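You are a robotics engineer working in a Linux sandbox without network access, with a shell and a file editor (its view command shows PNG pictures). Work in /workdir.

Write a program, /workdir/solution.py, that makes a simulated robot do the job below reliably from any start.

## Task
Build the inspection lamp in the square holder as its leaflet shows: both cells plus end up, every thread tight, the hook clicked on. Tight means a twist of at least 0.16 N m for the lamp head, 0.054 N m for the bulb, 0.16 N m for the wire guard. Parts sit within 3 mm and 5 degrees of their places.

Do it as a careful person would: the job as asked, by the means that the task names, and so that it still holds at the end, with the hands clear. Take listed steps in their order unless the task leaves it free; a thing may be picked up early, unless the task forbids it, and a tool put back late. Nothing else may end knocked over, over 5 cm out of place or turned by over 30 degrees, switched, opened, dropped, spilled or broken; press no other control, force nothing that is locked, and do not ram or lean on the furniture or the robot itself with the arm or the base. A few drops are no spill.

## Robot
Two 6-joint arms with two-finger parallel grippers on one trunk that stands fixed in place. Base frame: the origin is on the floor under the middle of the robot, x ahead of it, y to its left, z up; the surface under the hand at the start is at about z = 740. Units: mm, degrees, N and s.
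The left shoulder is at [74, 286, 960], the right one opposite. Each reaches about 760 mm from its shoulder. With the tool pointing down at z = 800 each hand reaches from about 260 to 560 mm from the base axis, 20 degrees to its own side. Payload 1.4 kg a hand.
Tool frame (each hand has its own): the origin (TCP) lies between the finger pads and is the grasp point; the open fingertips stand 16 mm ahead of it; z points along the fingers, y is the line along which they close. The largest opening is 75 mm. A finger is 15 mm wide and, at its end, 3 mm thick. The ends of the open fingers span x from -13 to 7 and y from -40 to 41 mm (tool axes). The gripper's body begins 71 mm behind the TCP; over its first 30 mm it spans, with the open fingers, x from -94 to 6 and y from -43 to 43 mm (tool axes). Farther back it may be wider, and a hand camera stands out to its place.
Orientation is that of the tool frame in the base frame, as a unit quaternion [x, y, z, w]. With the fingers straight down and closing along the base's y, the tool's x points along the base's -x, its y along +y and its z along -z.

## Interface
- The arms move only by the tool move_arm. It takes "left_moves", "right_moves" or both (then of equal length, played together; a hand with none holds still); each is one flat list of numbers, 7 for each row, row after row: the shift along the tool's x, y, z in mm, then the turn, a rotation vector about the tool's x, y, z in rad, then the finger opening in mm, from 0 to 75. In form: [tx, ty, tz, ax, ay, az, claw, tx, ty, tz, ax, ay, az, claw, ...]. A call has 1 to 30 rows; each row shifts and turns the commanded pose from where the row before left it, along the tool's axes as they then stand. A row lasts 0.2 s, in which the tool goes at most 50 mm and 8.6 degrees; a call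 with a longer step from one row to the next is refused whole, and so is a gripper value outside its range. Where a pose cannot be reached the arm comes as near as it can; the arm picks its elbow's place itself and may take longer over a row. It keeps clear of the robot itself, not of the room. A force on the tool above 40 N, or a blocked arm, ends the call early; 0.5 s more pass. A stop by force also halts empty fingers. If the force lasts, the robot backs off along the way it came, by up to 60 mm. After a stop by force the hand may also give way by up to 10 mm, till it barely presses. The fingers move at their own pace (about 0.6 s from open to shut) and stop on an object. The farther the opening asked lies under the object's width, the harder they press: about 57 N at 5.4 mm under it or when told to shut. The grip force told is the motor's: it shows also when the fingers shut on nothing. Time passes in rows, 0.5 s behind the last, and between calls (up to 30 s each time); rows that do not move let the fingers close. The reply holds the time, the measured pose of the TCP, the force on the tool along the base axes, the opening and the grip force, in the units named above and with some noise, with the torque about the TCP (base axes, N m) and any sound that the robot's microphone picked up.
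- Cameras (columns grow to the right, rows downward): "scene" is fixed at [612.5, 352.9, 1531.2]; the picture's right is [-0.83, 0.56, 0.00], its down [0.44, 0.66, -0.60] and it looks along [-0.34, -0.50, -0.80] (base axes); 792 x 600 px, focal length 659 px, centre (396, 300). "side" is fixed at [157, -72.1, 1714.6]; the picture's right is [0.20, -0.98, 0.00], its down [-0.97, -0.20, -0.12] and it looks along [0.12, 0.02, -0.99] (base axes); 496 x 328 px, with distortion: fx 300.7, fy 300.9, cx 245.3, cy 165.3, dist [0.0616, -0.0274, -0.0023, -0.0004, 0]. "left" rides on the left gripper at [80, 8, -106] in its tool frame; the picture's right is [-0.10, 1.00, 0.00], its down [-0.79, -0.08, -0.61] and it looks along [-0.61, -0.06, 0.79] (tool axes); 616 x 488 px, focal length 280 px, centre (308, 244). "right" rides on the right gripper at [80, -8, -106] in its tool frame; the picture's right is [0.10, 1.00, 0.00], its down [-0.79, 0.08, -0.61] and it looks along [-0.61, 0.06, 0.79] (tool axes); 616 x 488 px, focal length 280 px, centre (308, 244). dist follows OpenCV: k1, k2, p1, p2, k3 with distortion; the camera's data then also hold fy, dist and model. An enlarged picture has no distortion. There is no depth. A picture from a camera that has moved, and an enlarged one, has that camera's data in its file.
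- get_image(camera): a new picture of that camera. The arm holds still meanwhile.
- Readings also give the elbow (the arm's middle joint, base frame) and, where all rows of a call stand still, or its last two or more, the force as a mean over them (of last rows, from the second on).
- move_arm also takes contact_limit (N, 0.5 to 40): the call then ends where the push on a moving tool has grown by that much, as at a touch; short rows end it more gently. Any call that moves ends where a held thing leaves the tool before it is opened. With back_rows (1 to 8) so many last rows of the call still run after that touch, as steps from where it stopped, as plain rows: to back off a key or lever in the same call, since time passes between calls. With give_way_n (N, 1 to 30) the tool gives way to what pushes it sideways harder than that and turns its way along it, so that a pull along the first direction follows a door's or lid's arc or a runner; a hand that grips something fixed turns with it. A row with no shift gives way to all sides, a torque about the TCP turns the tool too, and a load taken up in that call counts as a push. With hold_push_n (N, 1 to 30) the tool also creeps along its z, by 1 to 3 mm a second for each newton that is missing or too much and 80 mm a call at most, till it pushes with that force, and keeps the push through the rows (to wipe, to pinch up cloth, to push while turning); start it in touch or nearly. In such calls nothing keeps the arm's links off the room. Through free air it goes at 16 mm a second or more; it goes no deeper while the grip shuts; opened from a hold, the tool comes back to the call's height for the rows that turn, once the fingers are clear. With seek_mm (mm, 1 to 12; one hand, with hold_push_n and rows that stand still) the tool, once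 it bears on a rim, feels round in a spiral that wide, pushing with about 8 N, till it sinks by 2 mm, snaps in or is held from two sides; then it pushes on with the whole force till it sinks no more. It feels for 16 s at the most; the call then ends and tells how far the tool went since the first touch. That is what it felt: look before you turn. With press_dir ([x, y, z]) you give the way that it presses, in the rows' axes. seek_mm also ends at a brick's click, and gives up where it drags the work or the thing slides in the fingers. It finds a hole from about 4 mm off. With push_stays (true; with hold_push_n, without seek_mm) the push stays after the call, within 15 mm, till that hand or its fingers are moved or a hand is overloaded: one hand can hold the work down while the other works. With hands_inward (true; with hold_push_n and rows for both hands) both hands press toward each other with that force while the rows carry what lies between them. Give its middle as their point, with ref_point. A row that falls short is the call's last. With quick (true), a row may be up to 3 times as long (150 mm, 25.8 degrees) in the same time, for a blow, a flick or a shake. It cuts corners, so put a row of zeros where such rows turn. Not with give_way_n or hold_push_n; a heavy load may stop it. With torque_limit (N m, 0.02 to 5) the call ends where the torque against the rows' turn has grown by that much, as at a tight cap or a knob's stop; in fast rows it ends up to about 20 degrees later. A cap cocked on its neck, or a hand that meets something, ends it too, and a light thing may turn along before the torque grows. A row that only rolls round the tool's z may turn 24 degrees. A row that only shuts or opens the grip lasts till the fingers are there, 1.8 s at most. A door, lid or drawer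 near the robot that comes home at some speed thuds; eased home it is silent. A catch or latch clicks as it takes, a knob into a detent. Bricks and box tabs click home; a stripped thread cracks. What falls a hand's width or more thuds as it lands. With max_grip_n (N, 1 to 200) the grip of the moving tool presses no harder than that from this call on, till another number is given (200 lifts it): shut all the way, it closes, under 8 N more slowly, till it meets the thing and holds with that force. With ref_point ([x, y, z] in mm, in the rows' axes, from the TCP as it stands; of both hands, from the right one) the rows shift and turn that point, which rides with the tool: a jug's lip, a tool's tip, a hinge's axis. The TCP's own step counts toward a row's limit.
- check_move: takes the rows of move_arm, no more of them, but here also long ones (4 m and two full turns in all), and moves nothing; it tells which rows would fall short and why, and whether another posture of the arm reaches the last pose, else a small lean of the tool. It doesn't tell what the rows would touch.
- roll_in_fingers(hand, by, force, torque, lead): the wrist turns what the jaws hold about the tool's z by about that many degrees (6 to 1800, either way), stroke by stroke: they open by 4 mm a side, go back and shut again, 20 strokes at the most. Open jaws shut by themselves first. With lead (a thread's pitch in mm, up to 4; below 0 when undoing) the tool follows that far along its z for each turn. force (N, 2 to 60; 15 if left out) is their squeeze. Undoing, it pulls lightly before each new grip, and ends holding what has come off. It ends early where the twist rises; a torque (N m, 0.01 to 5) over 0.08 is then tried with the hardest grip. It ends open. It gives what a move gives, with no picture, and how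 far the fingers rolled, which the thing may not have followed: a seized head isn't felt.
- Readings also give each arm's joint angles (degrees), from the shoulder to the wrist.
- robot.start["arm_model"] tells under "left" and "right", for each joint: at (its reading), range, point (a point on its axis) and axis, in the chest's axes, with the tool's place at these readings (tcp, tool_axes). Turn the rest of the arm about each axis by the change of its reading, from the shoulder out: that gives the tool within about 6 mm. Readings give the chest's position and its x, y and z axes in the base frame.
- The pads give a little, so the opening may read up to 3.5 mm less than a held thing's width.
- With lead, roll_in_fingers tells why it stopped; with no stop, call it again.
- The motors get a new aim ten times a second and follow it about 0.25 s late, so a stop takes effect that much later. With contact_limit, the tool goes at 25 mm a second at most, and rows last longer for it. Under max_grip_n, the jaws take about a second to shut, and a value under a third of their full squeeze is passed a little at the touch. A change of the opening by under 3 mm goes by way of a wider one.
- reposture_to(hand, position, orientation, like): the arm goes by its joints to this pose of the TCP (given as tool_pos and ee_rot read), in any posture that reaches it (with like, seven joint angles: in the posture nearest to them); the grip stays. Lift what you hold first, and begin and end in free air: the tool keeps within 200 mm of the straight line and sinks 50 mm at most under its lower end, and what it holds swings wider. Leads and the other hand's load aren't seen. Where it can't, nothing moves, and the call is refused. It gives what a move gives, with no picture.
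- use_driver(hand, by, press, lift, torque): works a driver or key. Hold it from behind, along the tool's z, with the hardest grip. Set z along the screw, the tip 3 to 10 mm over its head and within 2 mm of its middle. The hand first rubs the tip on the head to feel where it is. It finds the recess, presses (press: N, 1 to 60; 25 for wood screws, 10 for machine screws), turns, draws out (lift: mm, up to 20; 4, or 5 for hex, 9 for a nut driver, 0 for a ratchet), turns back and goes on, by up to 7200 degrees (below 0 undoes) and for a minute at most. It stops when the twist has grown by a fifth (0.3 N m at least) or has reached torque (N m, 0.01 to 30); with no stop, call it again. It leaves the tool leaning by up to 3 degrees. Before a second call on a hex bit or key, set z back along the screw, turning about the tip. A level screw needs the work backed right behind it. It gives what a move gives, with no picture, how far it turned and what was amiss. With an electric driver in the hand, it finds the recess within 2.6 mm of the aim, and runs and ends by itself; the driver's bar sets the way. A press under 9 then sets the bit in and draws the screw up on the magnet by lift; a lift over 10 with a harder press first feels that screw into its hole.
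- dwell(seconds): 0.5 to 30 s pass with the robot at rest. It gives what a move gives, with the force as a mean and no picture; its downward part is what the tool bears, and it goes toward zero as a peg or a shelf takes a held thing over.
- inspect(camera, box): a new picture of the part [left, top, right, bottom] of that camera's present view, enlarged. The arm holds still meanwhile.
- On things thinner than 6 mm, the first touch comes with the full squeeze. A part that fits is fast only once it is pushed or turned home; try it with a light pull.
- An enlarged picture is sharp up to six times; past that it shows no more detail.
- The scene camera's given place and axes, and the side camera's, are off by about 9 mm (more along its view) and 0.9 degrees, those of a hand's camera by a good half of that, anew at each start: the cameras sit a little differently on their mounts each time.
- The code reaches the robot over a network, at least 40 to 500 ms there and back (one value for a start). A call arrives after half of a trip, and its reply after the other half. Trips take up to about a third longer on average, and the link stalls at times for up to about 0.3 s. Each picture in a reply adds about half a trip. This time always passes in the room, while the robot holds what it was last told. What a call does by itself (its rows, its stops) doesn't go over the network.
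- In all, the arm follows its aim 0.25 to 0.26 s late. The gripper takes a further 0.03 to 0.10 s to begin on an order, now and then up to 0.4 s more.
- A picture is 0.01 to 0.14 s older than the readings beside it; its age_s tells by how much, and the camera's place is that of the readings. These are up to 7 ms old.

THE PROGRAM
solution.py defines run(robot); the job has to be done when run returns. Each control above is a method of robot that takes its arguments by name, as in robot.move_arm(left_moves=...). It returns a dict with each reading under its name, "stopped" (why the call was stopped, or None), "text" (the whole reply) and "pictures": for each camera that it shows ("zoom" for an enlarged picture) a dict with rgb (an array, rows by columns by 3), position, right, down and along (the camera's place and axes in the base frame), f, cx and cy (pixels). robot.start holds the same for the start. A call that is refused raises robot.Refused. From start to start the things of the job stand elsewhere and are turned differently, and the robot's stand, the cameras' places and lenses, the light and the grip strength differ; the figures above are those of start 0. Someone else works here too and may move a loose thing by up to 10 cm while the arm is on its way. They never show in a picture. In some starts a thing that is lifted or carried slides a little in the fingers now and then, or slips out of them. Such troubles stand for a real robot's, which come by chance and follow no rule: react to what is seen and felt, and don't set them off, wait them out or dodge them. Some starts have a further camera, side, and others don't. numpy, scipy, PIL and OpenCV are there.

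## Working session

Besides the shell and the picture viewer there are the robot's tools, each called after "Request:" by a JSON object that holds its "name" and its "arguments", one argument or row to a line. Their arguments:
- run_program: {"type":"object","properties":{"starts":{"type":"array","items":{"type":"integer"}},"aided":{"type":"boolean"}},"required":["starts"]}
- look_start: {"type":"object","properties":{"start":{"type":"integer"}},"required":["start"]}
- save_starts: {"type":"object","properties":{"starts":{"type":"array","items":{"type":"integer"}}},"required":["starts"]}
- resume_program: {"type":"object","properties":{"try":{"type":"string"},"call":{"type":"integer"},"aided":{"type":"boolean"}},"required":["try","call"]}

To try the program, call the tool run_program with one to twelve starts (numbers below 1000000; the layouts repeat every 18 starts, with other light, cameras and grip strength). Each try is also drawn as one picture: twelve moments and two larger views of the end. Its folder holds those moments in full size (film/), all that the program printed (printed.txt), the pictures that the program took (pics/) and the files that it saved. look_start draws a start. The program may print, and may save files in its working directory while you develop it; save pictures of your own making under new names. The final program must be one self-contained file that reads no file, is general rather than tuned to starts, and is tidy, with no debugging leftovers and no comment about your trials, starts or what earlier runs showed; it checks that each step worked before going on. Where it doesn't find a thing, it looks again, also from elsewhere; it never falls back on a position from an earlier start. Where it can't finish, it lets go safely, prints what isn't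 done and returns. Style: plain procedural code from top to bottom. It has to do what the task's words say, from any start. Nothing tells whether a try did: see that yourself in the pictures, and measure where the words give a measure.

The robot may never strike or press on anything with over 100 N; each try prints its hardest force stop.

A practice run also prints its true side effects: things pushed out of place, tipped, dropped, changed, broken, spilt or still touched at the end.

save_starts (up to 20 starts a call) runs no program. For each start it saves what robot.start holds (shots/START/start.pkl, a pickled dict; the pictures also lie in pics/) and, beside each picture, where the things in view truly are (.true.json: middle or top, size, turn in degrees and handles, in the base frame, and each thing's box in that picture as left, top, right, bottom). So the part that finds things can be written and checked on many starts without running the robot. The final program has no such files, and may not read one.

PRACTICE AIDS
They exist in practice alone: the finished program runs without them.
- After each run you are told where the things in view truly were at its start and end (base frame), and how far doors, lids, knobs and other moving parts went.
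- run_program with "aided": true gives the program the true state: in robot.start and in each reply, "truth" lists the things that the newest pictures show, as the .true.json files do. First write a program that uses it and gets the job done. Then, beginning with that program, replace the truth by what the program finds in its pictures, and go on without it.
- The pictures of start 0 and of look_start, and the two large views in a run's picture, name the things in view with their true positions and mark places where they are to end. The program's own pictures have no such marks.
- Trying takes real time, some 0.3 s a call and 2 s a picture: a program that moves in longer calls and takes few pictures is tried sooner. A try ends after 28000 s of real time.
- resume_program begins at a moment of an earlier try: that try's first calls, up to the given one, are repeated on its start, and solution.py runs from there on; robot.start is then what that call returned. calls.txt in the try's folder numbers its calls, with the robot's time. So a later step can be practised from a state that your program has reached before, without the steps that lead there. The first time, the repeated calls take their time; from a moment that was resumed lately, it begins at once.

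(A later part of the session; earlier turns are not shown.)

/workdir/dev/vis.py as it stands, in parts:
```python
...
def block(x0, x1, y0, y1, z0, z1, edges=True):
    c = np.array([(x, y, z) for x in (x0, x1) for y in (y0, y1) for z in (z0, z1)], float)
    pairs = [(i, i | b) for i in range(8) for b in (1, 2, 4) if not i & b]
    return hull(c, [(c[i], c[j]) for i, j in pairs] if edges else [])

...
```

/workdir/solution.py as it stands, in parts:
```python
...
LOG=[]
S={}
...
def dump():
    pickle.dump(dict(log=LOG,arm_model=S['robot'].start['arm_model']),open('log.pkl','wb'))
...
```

View /workdir/start0/pics/000_scene.png

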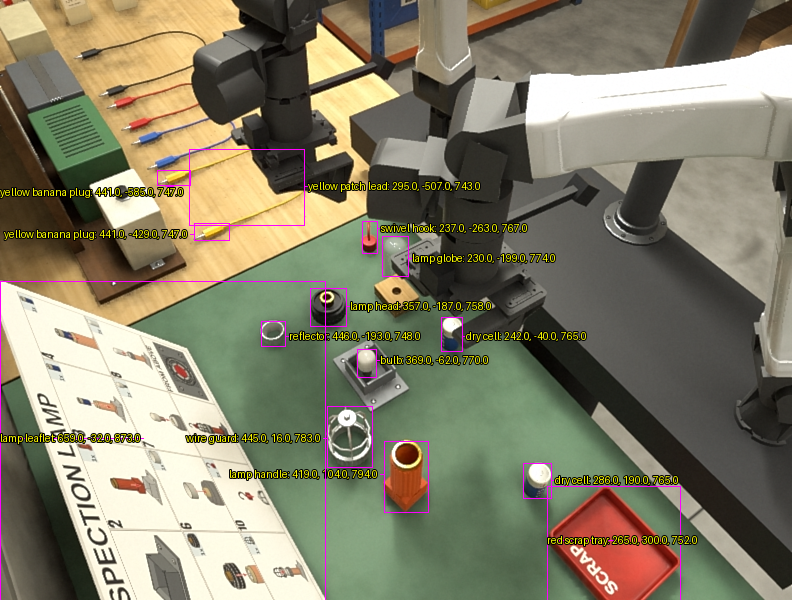

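```bash
cd /workdir; ls pics | head -50; ls runs/002_start1 runs/003_start1 runs/003_start1/pics runs/002_start1/pics | head -80; cat dev/mont.py; cat dev/shapes0.py; cat dev/t5.py
```

```text
a.png
b.png
m0.png
m1.png
m2.png
runs/002_start1:
calls.txt
film
film.png
leaf.png
leaf1.png
leaf2.png
leaf3.png
leaf4.png
p1.png
p2.png
p3.png
pics
printed.txt
solution.py

runs/002_start1/pics:
000_left.json
000_left.png
000_right.json
000_right.png
000_scene.json
000_scene.png
000_side.json
000_side.png
001_zoom.json
001_zoom.png
002_zoom.json
002_zoom.png
003_zoom.json
003_zoom.png
004_zoom.json
004_zoom.png
005_zoom.json
005_zoom.png
006_zoom.json
006_zoom.png
007_zoom.json
007_zoom.png
008_zoom.json
008_zoom.png

runs/003_start1:
calls.txt
film
film.png
pics
printed.txt
solution.py

runs/003_start1/pics:
000_left.json
000_left.png
000_right.json
000_right.png
000_scene.json
000_scene.png
000_side.json
000_side.png
078_right.json
078_right.png
import cv2,numpy as np
def mont(ims,fn,cols=3,scale=1.0,rgb=True):
    ims=[cv2.resize(np.ascontiguousarray(i),None,fx=scale,fy=scale,interpolation=cv2.INTER_AREA if scale<1 else cv2.INTER_CUBIC) for i in ims]
    H=max(i.shape[0] for i in ims);W=max(i.shape[1] for i in ims)
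    rows=(len(ims)+cols-1)//cols
    out=np.zeros((H*rows,W*cols,3),np.uint8)
    for k,i in enumerate(ims):
        if i.ndim==2: i=np.dstack([i]*3)
        out[k//cols*H:k//cols*H+i.shape[0],k%cols*W:k%cols*W+i.shape[1]]=i
    cv2.imwrite('/workdir/pics/'+fn,out[:,:,::-1] if rgb else out)
from vis import *
def arc(r0,z0,a,b,t0,t1,n):
    return [(r0+a*np.cos(t),z0+b*np.sin(t)) for t in np.radians(np.linspace(t0,t1,n))]
PAR=dict(
 handle=dict(b=19,bh=20,r=17.6,z1=101,rb=16,ri=13.6,h=109),
 cell=dict(r=13.1,h=48.5,c=.8,zw=34,rn=3.3,hn=50,rt=10.6),
 head=dict(r=25.7,z1=21,r2=23,r3=19.6,z2=27,zf=21,rs=9,ri=7,h=36),
 reflector=dict(r=16,ri=15.2,rb=10,h=16,zb=1),
 bulb=dict(rt=4,zt=2.5,rs=6.8,z1=15,z2=22,z3=28,r=12.5,z4=40,h=51),
 globe=dict(r=19,z=49,h=68),
 guard=dict(r=28.2,ri=23.5,h=16,rc=10.5,z1=76,z2=79,rs=4,z3=87),
 hook=dict(r=12,h=18,c=1.),
 holder=dict(px=33,py=46,ph=5,ox=24,oy=24,ix=19.5,h1=27,h2=27),
 stand=dict(x=22,y=28,h=20,r=7.5))
def make(n,p):
    g=type('o',(),p)
    if n=='handle': return [block(-g.b,g.b,-g.b,g.b,0,g.bh),turned([(g.ri,g.bh),(g.r,g.bh),(g.r,g.z1),(g.rb,g.z1),(g.rb,g.h),(g.ri,g.h)])]
    if n=='cell': return [turned([(0,0),(g.r-g.c,0),(g.r,g.c),(g.r,g.h-g.c),(g.r-g.c,g.h),(0,g.h)],[(g.r,g.zw),(g.rt,g.h)])]
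    if n=='head': return [turned([(0,0),(g.r,0),(g.r,g.z1),(g.r2,g.z1),(g.r2,g.z2),(g.r3,g.z2),(g.r3,g.zf),(g.rs,g.zf),(g.rs,g.h),(g.ri,g.h),(g.ri,g.zf),(0,g.zf)])]
    if n=='reflector': return [turned([(g.rb,0),(g.r,0),(g.r,g.h),(g.ri,g.h),(g.rb,g.zb)])]
    if n=='bulb': return [turned([(0,0),(g.rt,0),(g.rs,g.zt),(g.rs,g.z1),(g.rs+1,g.z2),(g.r,g.z3)]+arc(0,g.z4,g.r,g.h-g.z4,0,90,9),[(g.rs,g.z1)])]
    if n=='globe': return [turned([(0,0),(g.r,0)]+arc(0,g.z,g.r,g.h-g.z,0,90,10))]
    if n=='guard': return [turned([(g.ri,0),(g.r,0),(g.r,g.h),(g.ri,g.h)]),turned([(0,g.z1),(g.rc,g.z1),(g.rc,g.z2),(g.rs,g.z2),(g.rs,g.z3-1),(g.rs-1,g.z3),(0,g.z3)])]
    if n=='hook': return [turned([(0,0),(g.r-g.c,0),(g.r,g.c),(g.r,g.h-g.c),(g.r-g.c,g.h),(0,g.h)])]
    if n=='holder': return [block(-g.px,g.px,-g.py,g.py,0,g.ph),block(-g.ox,g.ox,-g.oy,g.oy,g.ph,g.h1)]
    if n=='stand': return [block(-g.x,g.x,-g.y,g.y,0,g.h),turned([(g.r,g.h-.2),(g.r+.01,g.h-.2),(g.r+.01,g.h),(g.r,g.h)],clear=True)]
KEY={'lamp handle':'handle','dry cell':'cell','lamp head':'head','reflector':'reflector','bulb':'bulb','lamp globe':'globe','wire guard':'guard','swivel hook':'hook'}
def truth_items(tr):
    out={}
    for t in tr:
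        if t['name'] in KEY: out[(KEY[t['name']],tuple(t['centre'][:2]))]=frame([*t['centre'][:2],t['foot_top_z'][0]],spin(t['yaw']))
    return [(k[0],T) for k,T in out.items()]
def fit_camera(view,items,widths=(8,5,3,2,1.5,1,1),search=30,sig=(10,2)):
    """items: (shape,T); moves view['pose']"""
    P0=view['pose'].copy()
    def pts():
        o=[]
        eye=view['pose'][:3,3]
        for i,(s,T) in enumerate(items):
            mm=np.linalg.norm(T[:3,3]-eye)/view['f']
            P,D,_=outline(s,T,eye,2.5*mm,view.get('occ',[])+[x for j,x in enumerate(items) if j!=i and np.linalg.norm(x[1][:3,3]-T[:3,3])<130])
            o.append((carry(T,P),D@T[:3,:3].T))
        P=np.vstack([a for a,b in o]);D=np.vstack([b for a,b in o])
        uv,n,ok=in_picture(view,P,D);return P[ok],D[ok]
    P,D=pts()
    if len(P)<30: return 0,0
    if search:
        gx=cv2.Sobel(view['img'],cv2.CV_32F,1,0)/4;gy=cv2.Sobel(view['img'],cv2.CV_32F,0,1)/4
        best=(-1,)
        for roll in (-4,-2,0,2,4) if sig[1]>1.5 else (0,):
            v=dict(view,pose=view['pose']@frame(R=spin(roll)))
            uv,n,ok=in_picture(v,P,D)
            acc=0
            for b in range(6):
                a=b*np.pi/6;m=np.abs(n@[np.cos(a),np.sin(a)])>np.cos(np.pi/12)
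                G=cv2.GaussianBlur(np.tanh(np.linalg.norm(gx*np.cos(a)+gy*np.sin(a),axis=2)/2),(0,0),1.5);G=G-cv2.GaussianBlur(G,(0,0),6)
                G=np.pad(G,search)
                for u,w in np.round(uv[m&ok]).astype(int): acc=acc+G[w:w+2*search+1,u:u+2*search+1]
            k=np.unravel_index(np.argmax(acc),acc.shape)
            if acc[k]>best[0]: best=(acc[k],v['pose'],np.array(k[::-1])-search,uv[ok].mean(0))
        _,pose,d,c=best
        a=unit(np.r_[c-view['c'],view['f']]);b=unit(np.r_[c+d-view['c'],view['f']])
        view['pose']=pose@frame(R=Rot.from_rotvec(np.cross(b,a)).as_matrix())
    for w in widths:
        if w in(widths[0],3,1.5): P,D=pts()
        uv,n,ok=in_picture(view,P,D)
        sh,wt=nearest_edges(view,uv,n,w);wt=wt*ok
        J=[]
        for k in range(6):
            d=np.zeros(6);d[k]=1e-2
            v=dict(view,pose=view['pose']@frame(d[:3],Rot.from_rotvec(d[3:],degrees=True).as_matrix()))
            J.append(((project(v,P)-uv)*n).sum(1)/1e-2)
        J=np.array(J).T;x=np.zeros(6)
        E=inv(P0)@view['pose'];e=np.r_[E[:3,3],Rot.from_matrix(E[:3,:3]).as_rotvec(degrees=True)]
        Pr=np.diag(np.r_[[sig[0]**-2.]*3,[sig[1]**-2.]*3])*w*w*10
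        for it in range(5):
            r=sh-J@x;W=wt/(1+(r/(.5*w))**2)
            x=np.linalg.solve(J.T@(J*W[:,None])+Pr,J.T@(W*sh)-Pr@e)
        view['pose']=view['pose']@frame(x[:3],Rot.from_rotvec(x[3:],degrees=True).as_matrix())
    return np.mean((np.abs(r)<.7)*wt),len(P)
import pickle,numpy as np
from vis import *
from scipy.optimize import least_squares
np.set_printoptions(precision=2,suppress=True,linewidth=200)
J=[0,1,3,4,5,6]
def chain(m,q):
    T=frame([0,0,960]);pts=[];axs=[]
    for i in J:
        a=unit(np.array(m['axis'][i],float));p=np.array(m['point'][i],float)
        pts.append(carry(T,p));axs.append(T[:3,:3]@a)
        R=Rot.from_rotvec(a*np.radians(q[i]-m['at'][i])).as_matrix();T=T@frame(p-R@p,R)
    return T@frame(m['tcp'],np.array(m['tool_axes']).T),np.array(pts),np.array(axs)
def torque(m,q):
    T,p,a=chain(m,q)
    masses=[(1,(p[1]+p[2])/2,1.5),(2,(p[2]+p[3])/2,1.0),(3,(p[3]+p[4])/2,.45),(4,p[5],.4),(5,carry(T,[-44,0,-85]),.7)]
    return np.array([sum(a[j]@np.cross(c-p[j],[0,0,-9.81*w])/1000 for k,c,w in masses if k>=j) for j in range(6)])
def vec(E): return np.r_[E[:3,3],Rot.from_matrix(E[:3,:3]).as_rotvec(degrees=True)]
if __name__=='__main__':
  for run in('004_start1','004_start10','004_start16'):
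    out,am=pickle.load(open(f'cal_{run}.pkl','rb'))
    for h in('right','left'):
        O=[o for o in out if o['h']==h and o['q'][0]>.48 and o['q'][1]>500];m=am[h]
        for mode in('mount','off','off+flex','off+sign','all'):
            def f(x):
                r=[]
                for o in O:
                    q=np.array(o['j']);q2=q.copy();t=torque(m,q)
                    if mode!='mount': q2[J]+=x[6:12]
                    if mode in('off+flex','all'): q2[J]+=x[12:18]*t
                    if mode in('off+sign','all'): q2[J]+=x[18:24]*np.tanh(t/.05)
                    P=chain(m,q2)[0]@inv(chain(m,q)[0])@o['read']@frame(x[:3],Rot.from_rotvec(x[3:6],degrees=True).as_matrix())
                    r.append(vec(inv(P)@o['true'])/[.7,.7,.7,.15,.15,.15])
                return np.r_[np.ravel(r),x/np.r_[[4]*3,[.5]*3,[2]*6,[1]*12]]
            s=least_squares(f,np.zeros(24),loss='soft_l1')
            r=s.fun[:-24].reshape(-1,6)*[.7,.7,.7,.15,.15,.15]
            print(run[4:],h,len(O),mode,'mad',1.48*np.median(abs(r),0),'mount',s.x[:6],'off',s.x[6:12],*([s.x[12:18]] if mode in('off+flex','all') else []),*([s.x[18:]] if mode in('off+sign','all') else []))
```

View /workdir/runs/002_start1/leaf.png

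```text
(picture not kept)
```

```bash
cd /workdir; python3 -c "
import pickle
s=pickle.load(open('shots/3/start.pkl','rb'))
for h in ('left','right'):
  for k,v in s['arm_model'][h].items(): print(h,k,v)
print({k:v for k,v in s['pictures']['left'].items() if k!='rgb'}); print(s['left_tool_pos'],s['left_ee_rot']);print(s.keys())
"; cat runs/008_start15/printed.txt | head -40; head -c 1200 runs/008_start15/calls.txt
```

```text
left at [12.19, 7.52, 0.0, 94.44, 78.04, 89.63, 11.67]
left range [[-148.0, 173.0], [-88.0, 118.0], [0.0, 0.0], [2.0, 175.0], [-88.0, 88.0], [2.0, 178.0], [-118.0, 118.0]]
left point [[60.0, 300.0, -40.9], [79.5, 295.8, 0.0], [79.5, 295.8, 0.0], [113.3, 288.5, 261.7], [359.7, 235.2, 269.7], [398.4, 226.9, 195.7], [359.7, 235.0, 160.4]]
left axis [[0.0, 0.0, -1.0], [0.2111, 0.9775, 0.0], [0.0, 0.0, 0.0], [0.2111, 0.9775, 0.0], [0.2111, 0.9775, 0.0], [0.9775, -0.2111, 0.0001], [0.0013, 0.0064, 1.0]]
left slides [False, False, False, False, False, False, False]
left tcp [315.5, 234.6, 29.4]
left tool_axes [[-1.0, 0.009, 0.0012], [0.009, 0.9999, -0.0064], [-0.0013, -0.0064, -1.0]]
right at [-23.99, 5.56, 0.0, 102.41, 71.47, 90.55, -23.74]
right range [[-148.0, 173.0], [-88.0, 118.0], [0.0, 0.0], [2.0, 175.0], [-88.0, 88.0], [2.0, 178.0], [-118.0, 118.0]]
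right point [[60.0, -300.0, -40.9], [78.3, -308.1, 0.0], [78.3, -308.1, 0.0], [101.7, -318.5, 262.8], [331.5, -420.8, 244.3], [368.2, -437.2, 170.6], [332.3, -421.6, 135.0]]
right axis [[0.0, 0.0, 1.0], [0.4066, 0.9136, 0.0], [0.0, 0.0, 0.0], [0.4066, 0.9136, 0.0], [0.4066, 0.9136, 0.0], [-0.9136, 0.4066, -0.0098], [0.0051, -0.0127, -0.9999]]
right slides [False, False, False, False, False, False, False]
right tcp [289.0, -423.0, 3.7]
right tool_axes [[-1.0, 0.0045, -0.0051], [0.0046, 0.9999, -0.0127], [0.0051, -0.0127, -0.9999]]
{'position': array([ 235.9,  243.9, 1096.1]), 'right': array([ 0.1079,  0.9942, -0.0054]), 'down': array([ 0.7875, -0.0822,  0.6109]), 'along': array([ 0.6069, -0.0701, -0.7917]), 'f': 279.7, 'cx': 308.0, 'cy': 244.0, 'age_s': 0.052}
[315.6, 234.7, 989.4] [0.004, 1.0, -0.003, -0.001]
dict_keys(['stopped', 'text', 'time_s', 'left_tool_pos', 'left_ee_rot', 'left_contact_force', 'left_torque', 'left_gripper_width', 'left_gripper_force', 'left_joint angles', 'left_elbow', 'right_tool_pos', 'right_ee_rot', 'right_contact_force', 'right_torque', 'right_gripper_width', 'right_gripper_force', 'right_joint angles', 'right_elbow', 'chest position', 'chest axes', 'pictures', 'arm_model'])
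[ 30.5  19.7 101.1  29.   90.3   1.1]
dead 1 [ 0.34  0.6   0.6  -0.2   0.17 -0.01] [0.2, 0.0, 0.5]
dead -1 [ 0.16 -0.51  1.61 -1.25 -0.18 -0.54] [-2.0, -2.1, -1.3]
dead 1 [ 0.34  0.26  1.   -0.63  0.09 -0.25] [0.8, 1.9, 0.9]
dead -1 [ 0.01 -0.41  1.3  -1.19 -0.31 -0.54] [-2.0, -1.3, 0.2]
dz [0.13 0.44 0.33 0.4  0.19 0.2 ]
A 0 1 1 mean [-3.42 -0.03 -4.41 -0.07  0.12  0.59] sd [0.98 0.7  1.37 0.07 0.09 0.05]
A 1.5 8 1 mean [-3.85 -0.17 -5.16 -0.17  0.2   0.67] sd [0.54 0.38 0.73 0.06 0.08 0.07]
A 2.5 10 1 mean [-4.68 -0.22 -5.54 -0.31  0.11  0.59] sd [0.58 0.36 0.86 0.09 0.05 0.14]
A 2.5 20 1 mean [-5.18 -0.4  -5.9  -0.28  0.2   0.62] sd [0.37 0.45 0.54 0.06 0.1  0.1 ]
A 4 14 1 mean [-5.84 -0.93 -6.17 -0.31  0.27  0.68] sd [0.73 0.36 0.57 0.09 0.14 0.07]
A 2 8 2 mean [-6.52 -1.78 -7.29 -0.15  0.28  0.6 ] sd [0.14 0.67 0.69 0.05 0.09 0.11]
desc 0 [-6.1  -1.5  -7.9  -0.2   0.29  0.45]
    3 [-7.1  -1.7  -7.2  -0.23  0.4   0.46] [0.2, 0.3, 0.1]
    0 [-6.2  -2.2  -5.5  -0.03  0.19  0.39] [3.3, 1.6, 0.1]
    -3 [-7.1  -1.7  -4.9  -0.06  0.18  0.5 ] [-0.1, -0.4, 0.3]
    -6 [-7.1  -2.1  -4.1  -0.03  0.08  0.49] [0.2, -0.8, 0.0]
desc 1 [-8.   -2.4  -7.2  -0.22  0.25  0.59]
    3 [-7.4  -2.2  -6.   -0.09  0.17  0.61] [-0.1, 0.5, 0.5]
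    0 [-8.4  -3.1  -6.8  -0.22  0.25  0.59] [0.8, 0.8, 0.6]
    -3 [-8.9  -2.4  -6.5  -0.09  0.17  0.61] [1.0, -0.9, 0.3]
    -6 [-7.4  -2.   -7.4  -0.09  0.17  0.61] [0.8, 0.8, 0.4]
desc 1.5 [-8.6  -2.5  -7.6  -0.38  0.32  0.67]
    3 [-7.4  -1.8  -6.   -0.24 -0.1   0.53] [1.3, 0.6, 0.6]
    0 [-8.3  -2.4  -6.1  -0.08 -0.05  0.35] [0.3, 0.4, 1.6]
    -3 [-8.4  -2.4  -6.6  -0.19  0.15  0.58] [1.1, 1.0, 0.6]
    -6 [-8.6  -2.4  -7.6  -0.36  0.33  0.57] [-1.2, -0.6, -0.5]
desc 2.5 [-8.7  -3.2  -7.6  -0.36  0.33  0.57]
    3 [-8.9  -2.9  -9.7  -0.36  0.33  0.57] [2.8, 1.1, 1.2]
    0 [-9.2  -2.8  -7.8  -0.38  0.32  0.67] [1.1, -0.8, -1.3]
    -3 [-7.5  -0.9  -9.2  -0.38  0.32  0.67] [-2.6, -0.1, -0.1]
    -6 [-7.4  -1.8  -8.8  -0.36  0.36  0.54] [1.7, 0.7, 0.4]
1 1.0 s move_arm
2 3.0 s move_arm
3 4.9 s move_arm
4 5.0 s inspect
5 7.0 s move_arm
6 7.0 s inspect
7 9.0 s move_arm
8 9.0 s inspect
9 11.0 s move_arm
10 11.1 s inspect
11 12.1 s move_arm
12 13.1 s move_arm
13 14.0 s move_arm
14 15.0 s move_arm
15 15.9 s move_arm
16 16.9 s move_arm
17 19.2 s move_arm
18 21.6 s move_arm
19 24.0 s move_arm
20 26.3 s move_arm
21 28.7 s move_arm
22 31.0 s move_arm
23 33.8 s move_arm
24 33.9 s inspect
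25 36.6 s move_arm
26 36.7 s inspect
27 39.5 s move_arm
28 39.5 s inspect
29 42.3 s move_arm
30 42.4 s inspect
31 45.1 s move_arm
32 45.3 s inspect
33 48.1 s move_arm
34 48.1 s inspect
35 52.9 s move_arm
36 57.7 s move_arm
37 62.4 s move_arm
38 67.2 s move_arm
39 72.0 s move_arm
40 76.7 s move_arm
41 80.3 s move_arm
42 83.8 s move_arm
43 87.4 s move_arm
44 90.9 s move_arm
45 94.5 s move_arm
46 98.0 s move_arm
47 102.2 s move_arm
48 106.3 s move_arm
49 110.5 s move_arm
50 114.7 s move_arm
51 118.8 s move_arm
52 123.0 s move_arm
53 123.7 s move_arm
54 126.5 s move_arm
55 128.2 s move_arm
56 128.3 s inspect
57 130.1 s move_arm
58 130.1 s inspect
59 131.9 s move_arm
60 132.0 s inspect
61 133.8 s move_arm
62 133.8 s inspect
63 134.6 s move_arm
64 137.4 s move_a
```

```bash
mkdir -p /workdir/src && cd /workdir/src && cat > a_geo.py <<'EOF'
"""Builds the inspection lamp in its square holder.

The hands lean outward to reach the lamp, so the threads are turned by strokes of the whole arm.
One Kalman filter holds the errors of the arms and cameras and the poses of the parts; it is fed
by fitting the parts' outlines to enlarged pictures. Units are mm, rad and N.
"""
import cv2
import numpy as np
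from scipy.spatial import ConvexHull
from scipy.spatial.transform import Rotation

DEG = np.pi / 180
HANDS = ('left', 'right')
TABLE = 740.0
UP = np.array([0.0, 0.0, 1.0])


class Trouble(Exception):
    """A step that did not work."""


# ---------------------------------------------------------------- frames

def unit(v):
    return v / np.linalg.norm(v, axis=-1, keepdims=True)


def frame(place=(0, 0, 0), axes=np.eye(3)):
    T = np.eye(4)
    T[:3, :3], T[:3, 3] = axes, place
    return T


def spin(angle):
    return Rotation.from_rotvec(UP * angle).as_matrix()


def carry(T, points):
    return np.asarray(points, float) @ T[:3, :3].T + T[:3, 3]


def inverse(T):
    return np.linalg.inv(T)


def motion(step):
    """The frame that a shift and a rotation vector lead to."""
    return frame(step[:3], Rotation.from_rotvec(step[3:]).as_matrix())


def step_of(T):
    return np.r_[T[:3, 3], Rotation.from_matrix(T[:3, :3]).as_rotvec()]


def skew(v):
    return np.cross(np.eye(3), v)


def adjoint(T):
    R = T[:3, :3]
    return np.block([[R, skew(T[:3, 3]) @ R], [np.zeros((3, 3)), R]])


def leaning(heading, tilt):
    """Tool axes with the fingers leaning from straight down toward a heading."""
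    return Rotation.from_euler('ZY', [heading, -tilt]).as_matrix() @ np.diag([-1.0, 1.0, -1.0])


def between(A, B, stride=25.0, turn=5 * DEG):
    """Poses on the straight way from A, which is left out, to B."""
    shift, swing = B[:3, 3] - A[:3, 3], step_of(inverse(A) @ B)[3:]
    n = int(max(1, np.ceil(np.linalg.norm(shift) / stride), np.ceil(np.linalg.norm(swing) / turn)))
    part = np.arange(1, n + 1)[:, None] / n
    poses = np.tile(A, (n, 1, 1))
    poses[:, :3, 3] += part * shift
    poses[:, :3, :3] = A[:3, :3] @ Rotation.from_rotvec(part * swing).as_matrix()
    return poses


def raised(T, height):
    return frame(UP * height) @ T

EOF
cat > b_kin.py <<'EOF'

# ---------------------------------------------------------------- arm kinematics

JOINTS = [0, 1, 3, 4, 5, 6]
ARM = {}


def learn_arms(start):
    chest = frame(start['chest position'], np.array(start['chest axes']).T)
    for hand in HANDS:
        model = start['arm_model'][hand]
        points = carry(chest, np.array(model['point'])[JOINTS])
        axes = unit(np.array(model['axis'])[JOINTS] @ chest[:3, :3].T)
        screws = np.zeros((6, 4, 4))
        screws[:, :3, :3], screws[:, :3, 3] = [skew(a) for a in axes], np.cross(points, axes)
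        tool = frame(model['tcp'], Rotation.from_matrix(np.array(model['tool_axes']).T).as_matrix())
        ARM[hand] = dict(points=points, axes=axes, screws=screws, tool=chest @ tool,
                         zero=np.array(model['at'])[JOINTS] * DEG, range=np.array(model['range'])[JOINTS] * DEG)


def chain(hand, q):
    """The tool's pose, and a point on each joint's axis and that axis, for one posture or many."""
    arm = ARM[hand]
    T, points, axes = np.broadcast_to(np.eye(4), q.shape[:-1] + (4, 4)), [], []
    for j, K in enumerate(arm['screws']):
        points.append(T[..., :3, :3] @ arm['points'][j] + T[..., :3, 3])
        axes.append(T[..., :3, :3] @ arm['axes'][j])
        angle = (q[..., j] - arm['zero'][j])[..., None, None]
        T = T @ (np.eye(4) + np.sin(angle) * K + (1 - np.cos(angle)) * (K @ K))
    return T @ arm['tool'], np.stack(points, -2), np.stack(axes, -2)


def postures(hand, poses):
    """Elbow-up joint angles for these tool poses, and whether each was found."""
    arm = ARM[hand]
    q = np.tile(np.array([0, 25, 95, 40, 90, 0]) * DEG, poses.shape[:-2] + (1,))
    out = poses[..., :3, 3] - arm['points'][0]
    q[..., 0] = np.arctan2(out[..., 1], out[..., 0]) * np.sign(arm['axes'][0][2])
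    for _ in range(12):
        T, points, axes = chain(hand, q)
        swing = np.cross(T[..., :3, :3], poses[..., :3, :3], axis=-2).sum(-1) / 2
        miss = np.concatenate([(poses - T)[..., :3, 3] / 200, swing], -1)
        if np.abs(miss).max() < 1e-6:
            break
        J = np.concatenate([np.cross(axes, T[..., None, :3, 3] - points) / 200, axes], -1)
        step = np.linalg.solve(J @ J.swapaxes(-1, -2) + 1e-4 * np.eye(6), J @ miss[..., None])[..., 0]
        q = q + step / np.maximum(1, np.abs(step).max(-1, keepdims=True) / .5)
    return q, np.abs(miss).max(-1) < 1e-3

EOF
cd ../dev && cat > e6.py <<'EOF'
import pickle
np.set_printoptions(precision=2,suppress=True,linewidth=200)
DZ=np.array([.17,.4,.35,.37,.25,.2])*DEG
def run(robot):
    learn_arms(robot.start);h='right';S={};LOG=[]
    def read(r):
        S['r']=r;S['T']=frame(r[h+'_tool_pos'],Rotation.from_quat(r[h+'_ee_rot']).as_matrix());S['q']=postures(h,S['T'])[0]
    read(robot.start);S['cmd']=S['q'].copy();S['dir']=np.zeros(6)
    print('ik',S['q']/DEG,robot.start[h+'_joint angles'])
    def move(Ts,k=.8,tol=.02,still=0):
        qs=postures(h,np.array(Ts))[0];q=S['q'];rows=[]
        for qn in qs:
            d=np.where(abs(qn-q)>tol*DEG,np.sign(qn-q),S['dir'])
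            c=S['cmd']+qn-q+k*DZ*(d-S['dir'])
            rows+=list(step_of(inverse(chain(h,S['cmd'])[0])@chain(h,c)[0]))+[40];S['cmd']=c;S['dir']=d;q=qn
        rows+=[0,0,0,0,0,0,40]*still
        r=robot.move_arm(right_moves=[float(x) for x in rows]);read(r)
        if 'reach' in r['text']: print(r['text'])
        LOG.append((qs[-1],S['cmd'],S['q'],r[h+'_joint angles'],r[h+'_contact_force']))
        return (S['T']-Ts[-1])[:3,3],(S['q']-qs[-1])/DEG
    T=frame([430,-80,900],leaning(30*DEG,30*DEG))
    print(robot.check_move(right_moves=[0,0,50,0,0,0,40,-600,0,0,0,0,0,40,600,0,0,0,0,0,40,200,0,100,0,0,0,40]))
    print(*move(between(S['T'],T)))
    rng=np.random.default_rng(0)
    for i in range(3): print(*move([T]))
    for k,still in((0,0),(.6,0),(.85,0),(.85,3)):
      for rep in range(3):
        G=frame(rng.uniform(-2,2,3))@T
        E=[move([G],k,still=still)[0] for i in range(5)]
        print('k',k,still,*np.round(E,1))
      E=[]
      for z in range(2,16,2): E.append(move(between(S['T'],raised(G,-z),1.),k,still=still)[0])
      print('desc',*np.round(E,1))
      move(between(S['T'],T),k)
    T0=S['T']
    for t in(1,3,10):
        read(robot.dwell(seconds=t));print('creep',t,(S['T']-T0)[:3,3])
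    pickle.dump(LOG,open('log.pkl','wb'))
EOF
cat ../src/a_geo.py ../src/b_kin.py e6.py > ../solution.py
```

```text
(no output)
```

Request:
{"name": "run_program", "arguments": {
  "starts": [15]
}}

```text
start 15: the program ran to its end; ended at 115 s after 100 calls; force stops 0; side effects: none; picture: runs/009_start15/film.png
truly, at the start (base frame, mm): lamp handle middle [551.0, 5.0, 794.0], turned 76.0 degrees; dry cell middle [585.0, 99.0, 765.0], turned -141.0 degrees; dry cell middle [486.0, 78.0, 765.0], turned 158.0 degrees; reflector middle [380.0, -173.0, 748.0], turned -45.0 degrees; lamp globe middle [494.0, -212.0, 774.0], turned 38.0 degrees; lamp head middle [372.0, 173.0, 758.0], turned 0.0 degrees; bulb middle [365.0, -2.0, 765.0], turned -30.0 degrees; wire guard middle [583.0, -214.0, 783.0], turned -162.0 degrees; swivel hook middle [535.0, -115.0, 767.0], turned 99.0 degrees; black thumb nut middle [465.0, 469.0, 876.0], turned -90.0 degrees; gearbox cover middle [465.0, 530.0, 858.0], turned -90.0 degrees; red scrap tray middle [365.0, 350.0, 752.0], turned -87.0 degrees; yellow banana plug middle [541.0, -379.0, 747.0], turned 90.0 degrees; yellow patch lead middle [395.0, -457.0, 743.0]; stripped gear middle [515.0, 365.0, 754.0], turned -90.0 degrees; yellow banana plug middle [541.0, -535.0, 747.0], turned 90.0 degrees
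truly, at the end (base frame, mm): lamp handle middle [551.0, 5.0, 794.0], turned 76.0 degrees; dry cell middle [585.0, 99.0, 765.0], turned -141.0 degrees; dry cell middle [486.0, 78.0, 765.0], turned 158.0 degrees; reflector middle [380.0, -173.0, 748.0], turned -45.0 degrees; lamp globe middle [494.0, -212.0, 774.0], turned 38.0 degrees; lamp head middle [372.0, 173.0, 758.0], turned 0.0 degrees; bulb middle [365.0, -2.0, 765.0], turned -30.0 degrees; wire guard middle [583.0, -214.0, 783.0], turned -162.0 degrees; swivel hook middle [535.0, -115.0, 767.0], turned 99.0 degrees; black thumb nut middle [465.0, 469.0, 876.0], turned -90.0 degrees; gearbox cover middle [465.0, 530.0, 858.0], turned -90.0 degrees; red scrap tray middle [365.0, 350.0, 752.0], turned -87.0 degrees; lamp leaflet middle [769.0, 8.0, 873.0], turned -89.0 degrees; stripped gear middle [515.0, 365.0, 754.0], turned -90.0 degrees; yellow patch lead middle [395.0, -457.0, 743.0]
ik [12.71 18.03 87.22 74.56 89.69 12.59] [12.7, 18.0, 0.0, 87.2, 74.6, 89.6, 12.7]
{'stopped': None, 'text': 'right hand would fall short: row 2, 3, 4 (row 2: joint 4 at its end (1 is at the shoulder); short by 462.0 mm and 0.0 degrees; no clear posture reaches the last pose from here)', 'right hand would fall short': 'row 2, 3, 4 (row 2: joint 4 at its end (1 is at the shoulder); short by 462.0 mm and 0.0 degrees; no clear posture reaches the last pose from here)', 'pictures': {}}
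[-0.4  1.2 -1. ] [ 0.07  0.17 -0.01 -0.1  -0.14  0.37]
[-1.7 -1.3 -2. ] [ 0.02  0.    0.33  0.08  0.11 -0.09]
[ 2.7 -0.2  2.9] [-0.21 -0.18 -0.24 -0.19 -0.01 -0.01]
[-0.9  1.5 -0.2] [ 0.25  0.1  -0.13  0.15  0.03  0.01]
k 0 0 [-2.5 -0.1 -1.6] [-2.1 -0.7 -3.5] [-0.   0.2 -2.4] [-0.1  0.1 -1. ] [-0.1  0.2 -0.6]
k 0 0 [ 0.2 -1.3  0.9] [ 0.7 -0.5  3.2] [ 0.2 -1.   2. ] [-0.4  0.  -0.3] [ 0.7 -0.6 -0.1]
k 0 0 [-1.1  0.7 -0.3] [ 0.6  1.3 -0.1] [0.7 0.4 0.1] [-0.1  0.5 -0.3] [-0.   0.5 -0.1]
desc [ 1.1 -0.2  1.4] [-1.6 -0.1 -0.9] [-1.  -0.5  0.1] [1.3 0.7 2.4] [ 0.7  1.  -0.8] [-0.1 -0.4 -0.7] [-0.3 -1.3 -0.8]
k 0.6 0 [0.2 0.6 0.6] [ 0.9 -0.6  2.6] [ 0.2 -0.4 -0.8] [-0.6 -0.2 -1. ] [ 1.6 -0.9  1.1]
k 0.6 0 [-2.4  2.3 -2.9] [0.3 0.3 2.4] [-0.1 -0.3  1.2] [-0.9 -0.7 -2.7] [ 0.8  0.6 -0.2]
k 0.6 0 [ 1.1 -1.1  0.5] [-0.6  0.8 -0.2] [ 0.5 -1.  -0.4] [ 0.1 -0.3 -0.1] [ 0.1 -0.2  0. ]
desc [1.2 0.5 1.1] [0.2 0.7 0.7] [-1.1 -0.6 -2.3] [-0.  -0.1  0.6] [0.5 0.8 1.9] [0.5 0.2 1.1] [-0.5 -1.5 -1. ]
k 0.85 0 [-1.   0.6 -2. ] [ 1.6 -0.6  1.4] [-0.2 -0.4  0.3] [-1.1 -0.4 -2.3] [ 0.4  1.  -1. ]
k 0.85 0 [1.3 0.2 3.2] [-2.4 -0.9 -1.1] [ 1.1  0.3 -0.5] [-0.6 -0.7 -1.3] [-0.5 -0.3  1.3]
k 0.85 0 [ 1.1  0.8 -0.5] [-0.6 -0.2 -0.8] [-0.6  0.3 -0.9] [1.4 0.3 3. ] [ 1.   0.6 -1.4]
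desc [0.7 0.9 0.3] [-1.2 -2.1 -0.7] [0.  0.1 0. ] [ 0.3 -0.6 -1.8] [-0.4  0.4  1.1] [0.1 0.4 0.7] [-0.8 -0.  -1. ]
k 0.85 3 [2.6 0.9 2.6] [-3.6 -1.2 -4.1] [1.7 0.2 1.5] [-1.1  1.5  0.2] [ 1.1 -0.1 -0.1]
k 0.85 3 [-0.7  0.9 -0.1] [ 0.4 -1.  -0.4] [-0.5  1.   0.4] [ 0.3 -0.5  0.4] [ 0.7 -0.6  0.4]
k 0.85 3 [-0.3  0.2 -0.3] [0.6 0.1 0.4] [-1.   0.3 -0.2] [-0.3 -0.8  0.2] [-0.1  1.4  0.5]
desc [ 0.4 -1.  -1.6] [-0.3 -0.   0.5] [0.6 0.6 1.5] [ 0.3 -0.3 -0.4] [-1.2  0.1 -1. ] [ 1.2 -1.2  0.5] [ 0.3  0.1 -1. ]
creep 1 [ 0.1 -0.1  0. ]
creep 3 [0.2 0.  0.2]
creep 10 [0.2 0.1 0.6]
```

```bash
cd /workdir; python3 -c "
import pickle,numpy as np
np.set_printoptions(precision=2,suppress=True,linewidth=200)
L=pickle.load(open('runs/009_start15/log.pkl','rb'))
c=np.degrees([l[1] for l in L]);q=np.degrees([l[2] for l in L]);jr=np.array([l[3] for l in L])[:,[0,1,3,4,5,6]]
import cv2
im=np.full((900,1400,3),255,np.uint8)
for j in range(6):
  for a,col in((c[:,j]-np.mean(c[:,j]-q[:,j]),(0,0,255)),(q[:,j],(255,0,0))):
    y=75+150*j-(a-np.median(q[:,j]))*45
    pts=np.c_[10+np.arange(len(y))*14,y].astype(np.int32)
    cv2.polylines(im,[pts],False,col,1)
    for p in pts: cv2.circle(im,tuple(int(x) for x in p),2,col,-1)
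cv2.imwrite('pics/a.png',im)
print((q-jr).std(0))
"
```

```text
[0.04 0.05 0.07 0.07 0.07 0.06]
```

View /workdir/pics/a.png

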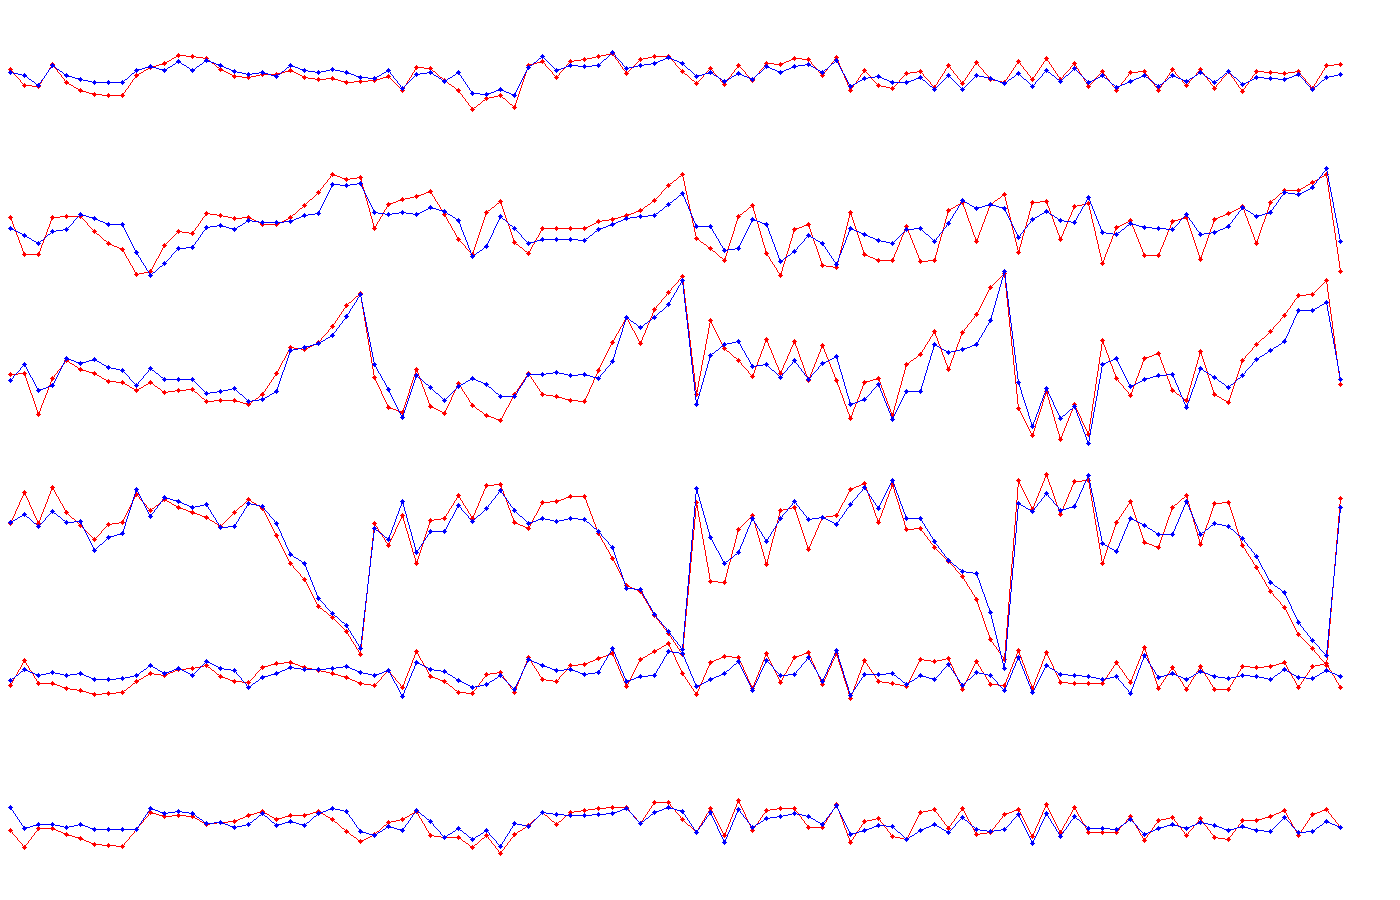

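```bash
cd /workdir/dev && cat > e7.py <<'EOF'
import pickle
np.set_printoptions(precision=2,suppress=True,linewidth=200)
def run(robot):
    learn_arms(robot.start);h='right';S={};LOG=[]
    def read(r):
        S['r']=r;S['T']=frame(r[h+'_tool_pos'],Rotation.from_quat(r[h+'_ee_rot']).as_matrix());S['q']=postures(h,S['T'])[0]
    read(robot.start);S['C']=S['T']
    def move(Ts,tag=''):
        rows=[]
        for T in Ts: rows+=list(step_of(inverse(S['C'])@T))+[40];S['C']=T
        r=robot.move_arm(right_moves=[float(x) for x in rows]);read(r)
        LOG.append((tag,S['C'],S['T'],r[h+'_joint angles'],r[h+'_contact_force']))
    T=frame([430,-80,900],leaning(30*DEG,30*DEG))
    move(between(S['T'],T))
    for i in range(6): move([T])
    for i in range(30): move([raised(S['C'],-.3)])
    for i in range(6): move([S['C']])
    for i in range(30): move([frame([0,.3,0])@S['C']])
    for i in range(30): move([frame([0,-.3,0])@S['C']])
    for i in range(20): move(between(S['C'],raised(S['C'],-1.),.26))
    for i in range(20): move(between(S['C'],raised(S['C'],1.),.26))
    print(S['r']['text'])
    pickle.dump((LOG,robot.start['arm_model']),open('log.pkl','wb'))
EOF
cat ../src/a_geo.py ../src/b_kin.py e7.py > ../solution.py
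```

```text
(no output)
```

Request:
{"name": "run_program", "arguments": {
  "starts": [15]
}}

```text
start 15: the program ran to its end; ended at 134 s after 143 calls; force stops 0; side effects: none; picture: runs/010_start15/film.png
truly, at the start (base frame, mm): lamp handle middle [551.0, 5.0, 794.0], turned 76.0 degrees; dry cell middle [585.0, 99.0, 765.0], turned -141.0 degrees; dry cell middle [486.0, 78.0, 765.0], turned 158.0 degrees; reflector middle [380.0, -173.0, 748.0], turned -45.0 degrees; lamp globe middle [494.0, -212.0, 774.0], turned 38.0 degrees; lamp head middle [372.0, 173.0, 758.0], turned 0.0 degrees; bulb middle [365.0, -2.0, 765.0], turned -30.0 degrees; wire guard middle [583.0, -214.0, 783.0], turned -162.0 degrees; swivel hook middle [535.0, -115.0, 767.0], turned 99.0 degrees; black thumb nut middle [465.0, 469.0, 876.0], turned -90.0 degrees; gearbox cover middle [465.0, 530.0, 858.0], turned -90.0 degrees; red scrap tray middle [365.0, 350.0, 752.0], turned -87.0 degrees; yellow banana plug middle [541.0, -379.0, 747.0], turned 90.0 degrees; yellow patch lead middle [395.0, -457.0, 743.0]; stripped gear middle [515.0, 365.0, 754.0], turned -90.0 degrees; yellow banana plug middle [541.0, -535.0, 747.0], turned 90.0 degrees
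truly, at the end (base frame, mm): lamp handle middle [551.0, 5.0, 794.0], turned 76.0 degrees; dry cell middle [585.0, 99.0, 765.0], turned -141.0 degrees; dry cell middle [486.0, 78.0, 765.0], turned 158.0 degrees; reflector middle [380.0, -173.0, 748.0], turned -45.0 degrees; lamp globe middle [494.0, -212.0, 774.0], turned 38.0 degrees; lamp head middle [372.0, 173.0, 758.0], turned 0.0 degrees; bulb middle [365.0, -2.0, 765.0], turned -30.0 degrees; wire guard middle [583.0, -214.0, 783.0], turned -162.0 degrees; swivel hook middle [535.0, -115.0, 767.0], turned 99.0 degrees; black thumb nut middle [465.0, 469.0, 876.0], turned -90.0 degrees; gearbox cover middle [465.0, 530.0, 858.0], turned -90.0 degrees; red scrap tray middle [365.0, 350.0, 752.0], turned -87.0 degrees; lamp leaflet middle [769.0, 8.0, 873.0], turned -89.0 degrees; stripped gear middle [515.0, 365.0, 754.0], turned -90.0 degrees; yellow patch lead middle [395.0, -457.0, 743.0]
time_s: 134.4
left_tool_pos: [274.9, 443.3, 997.3]
left_ee_rot: [-0.001, 1.0, 0.007, 0.001]
left_contact_force: [-0.7, -0.2, -0.6]
left_torque: [0.02, -0.05, 0.02]
left_gripper_width: 74.9
left_gripper_force: 0.1
left_joint angles: [-28.6, 4.8, 0.0, 95.6, 79.1, 90.6, -28.6]
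left_elbow: [97.2, 320.0, 1222.8]
right_tool_pos: [431.1, -79.7, 887.7]
right_ee_rot: [-0.25, 0.934, 0.067, 0.247]
right_contact_force: [-0.5, -0.5, 0.3]
right_torque: [0.0, -0.04, 0.02]
right_gripper_width: 39.9
right_gripper_force: 0.0
right_joint angles: [30.8, 21.0, 0.0, 103.2, 26.1, 90.4, 0.8]
right_elbow: [157.9, -241.0, 1205.9]
right joints allow a turn about the tool's z of: [120.0, -120.0]
chest position: [-0.1, 0.2, 960.1]
chest axes: [[1.0, 0.0, 0.0], [0.0, 1.0, 0.0], [0.0, 0.0, 1.0]]
```

```bash
cd /workdir; cat > dev/plot.py <<'EOF'
import numpy as np,cv2
def plot(panels,fn,W=1400,H=130):
    """panels: list of (title,[series...]) each series y or (x,y)"""
    im=np.full((H*len(panels),W,3),255,np.uint8);cols=[(0,0,255),(255,0,0),(0,150,0),(0,0,0),(200,0,200),(0,160,200)]
    for j,(t,ss) in enumerate(panels):
        ss=[(np.asarray(s[0],float),np.asarray(s[1],float)) if isinstance(s,tuple) else (np.arange(len(s)),np.asarray(s,float)) for s in ss]
        lo=min(np.nanmin(y) for x,y in ss);hi=max(np.nanmax(y) for x,y in ss)+1e-9;x0=min(x.min() for x,y in ss);x1=max(x.max() for x,y in ss)+1e-9
        cv2.putText(im,f'{t} y[{lo:.2f},{hi:.2f}] x[{x0:.1f},{x1:.1f}]',(5,H*j+12),0,.42,(0,0,0));cv2.line(im,(0,H*j),(W,H*j),(180,180,180))
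        for (x,y),c in zip(ss,cols):
            pts=np.c_[10+(x-x0)/(x1-x0)*(W-20),H*j+H-5-(y-lo)/(hi-lo)*(H-20)].astype(np.int32)
            cv2.polylines(im,[pts],False,c,1)
            for p in pts: cv2.circle(im,tuple(int(v) for v in p),2,c,-1)
    cv2.imwrite('/workdir/pics/'+fn,im)
EOF
cat src/a_geo.py src/b_kin.py > dev/kk.py; cd dev; python3 -c "
from kk import *;from plot import plot;import pickle
L,am=pickle.load(open('../runs/010_start15/log.pkl','rb'))
learn_arms({'arm_model':am,'chest position':[0,0,960],'chest axes':np.eye(3)})
C=np.array([l[1] for l in L]);T=np.array([l[2] for l in L]);jr=np.array([l[3] for l in L])[:,JOINTS]
qc=postures('right',C)[0]/DEG
plot([('xyz'[k],[C[:,k,3],T[:,k,3]]) for k in range(3)]+[(f'J{k+1}',[qc[:,k],jr[:,k]]) for k in range(6)],'a.png',H=110)
"
```

```text
(no output)
```

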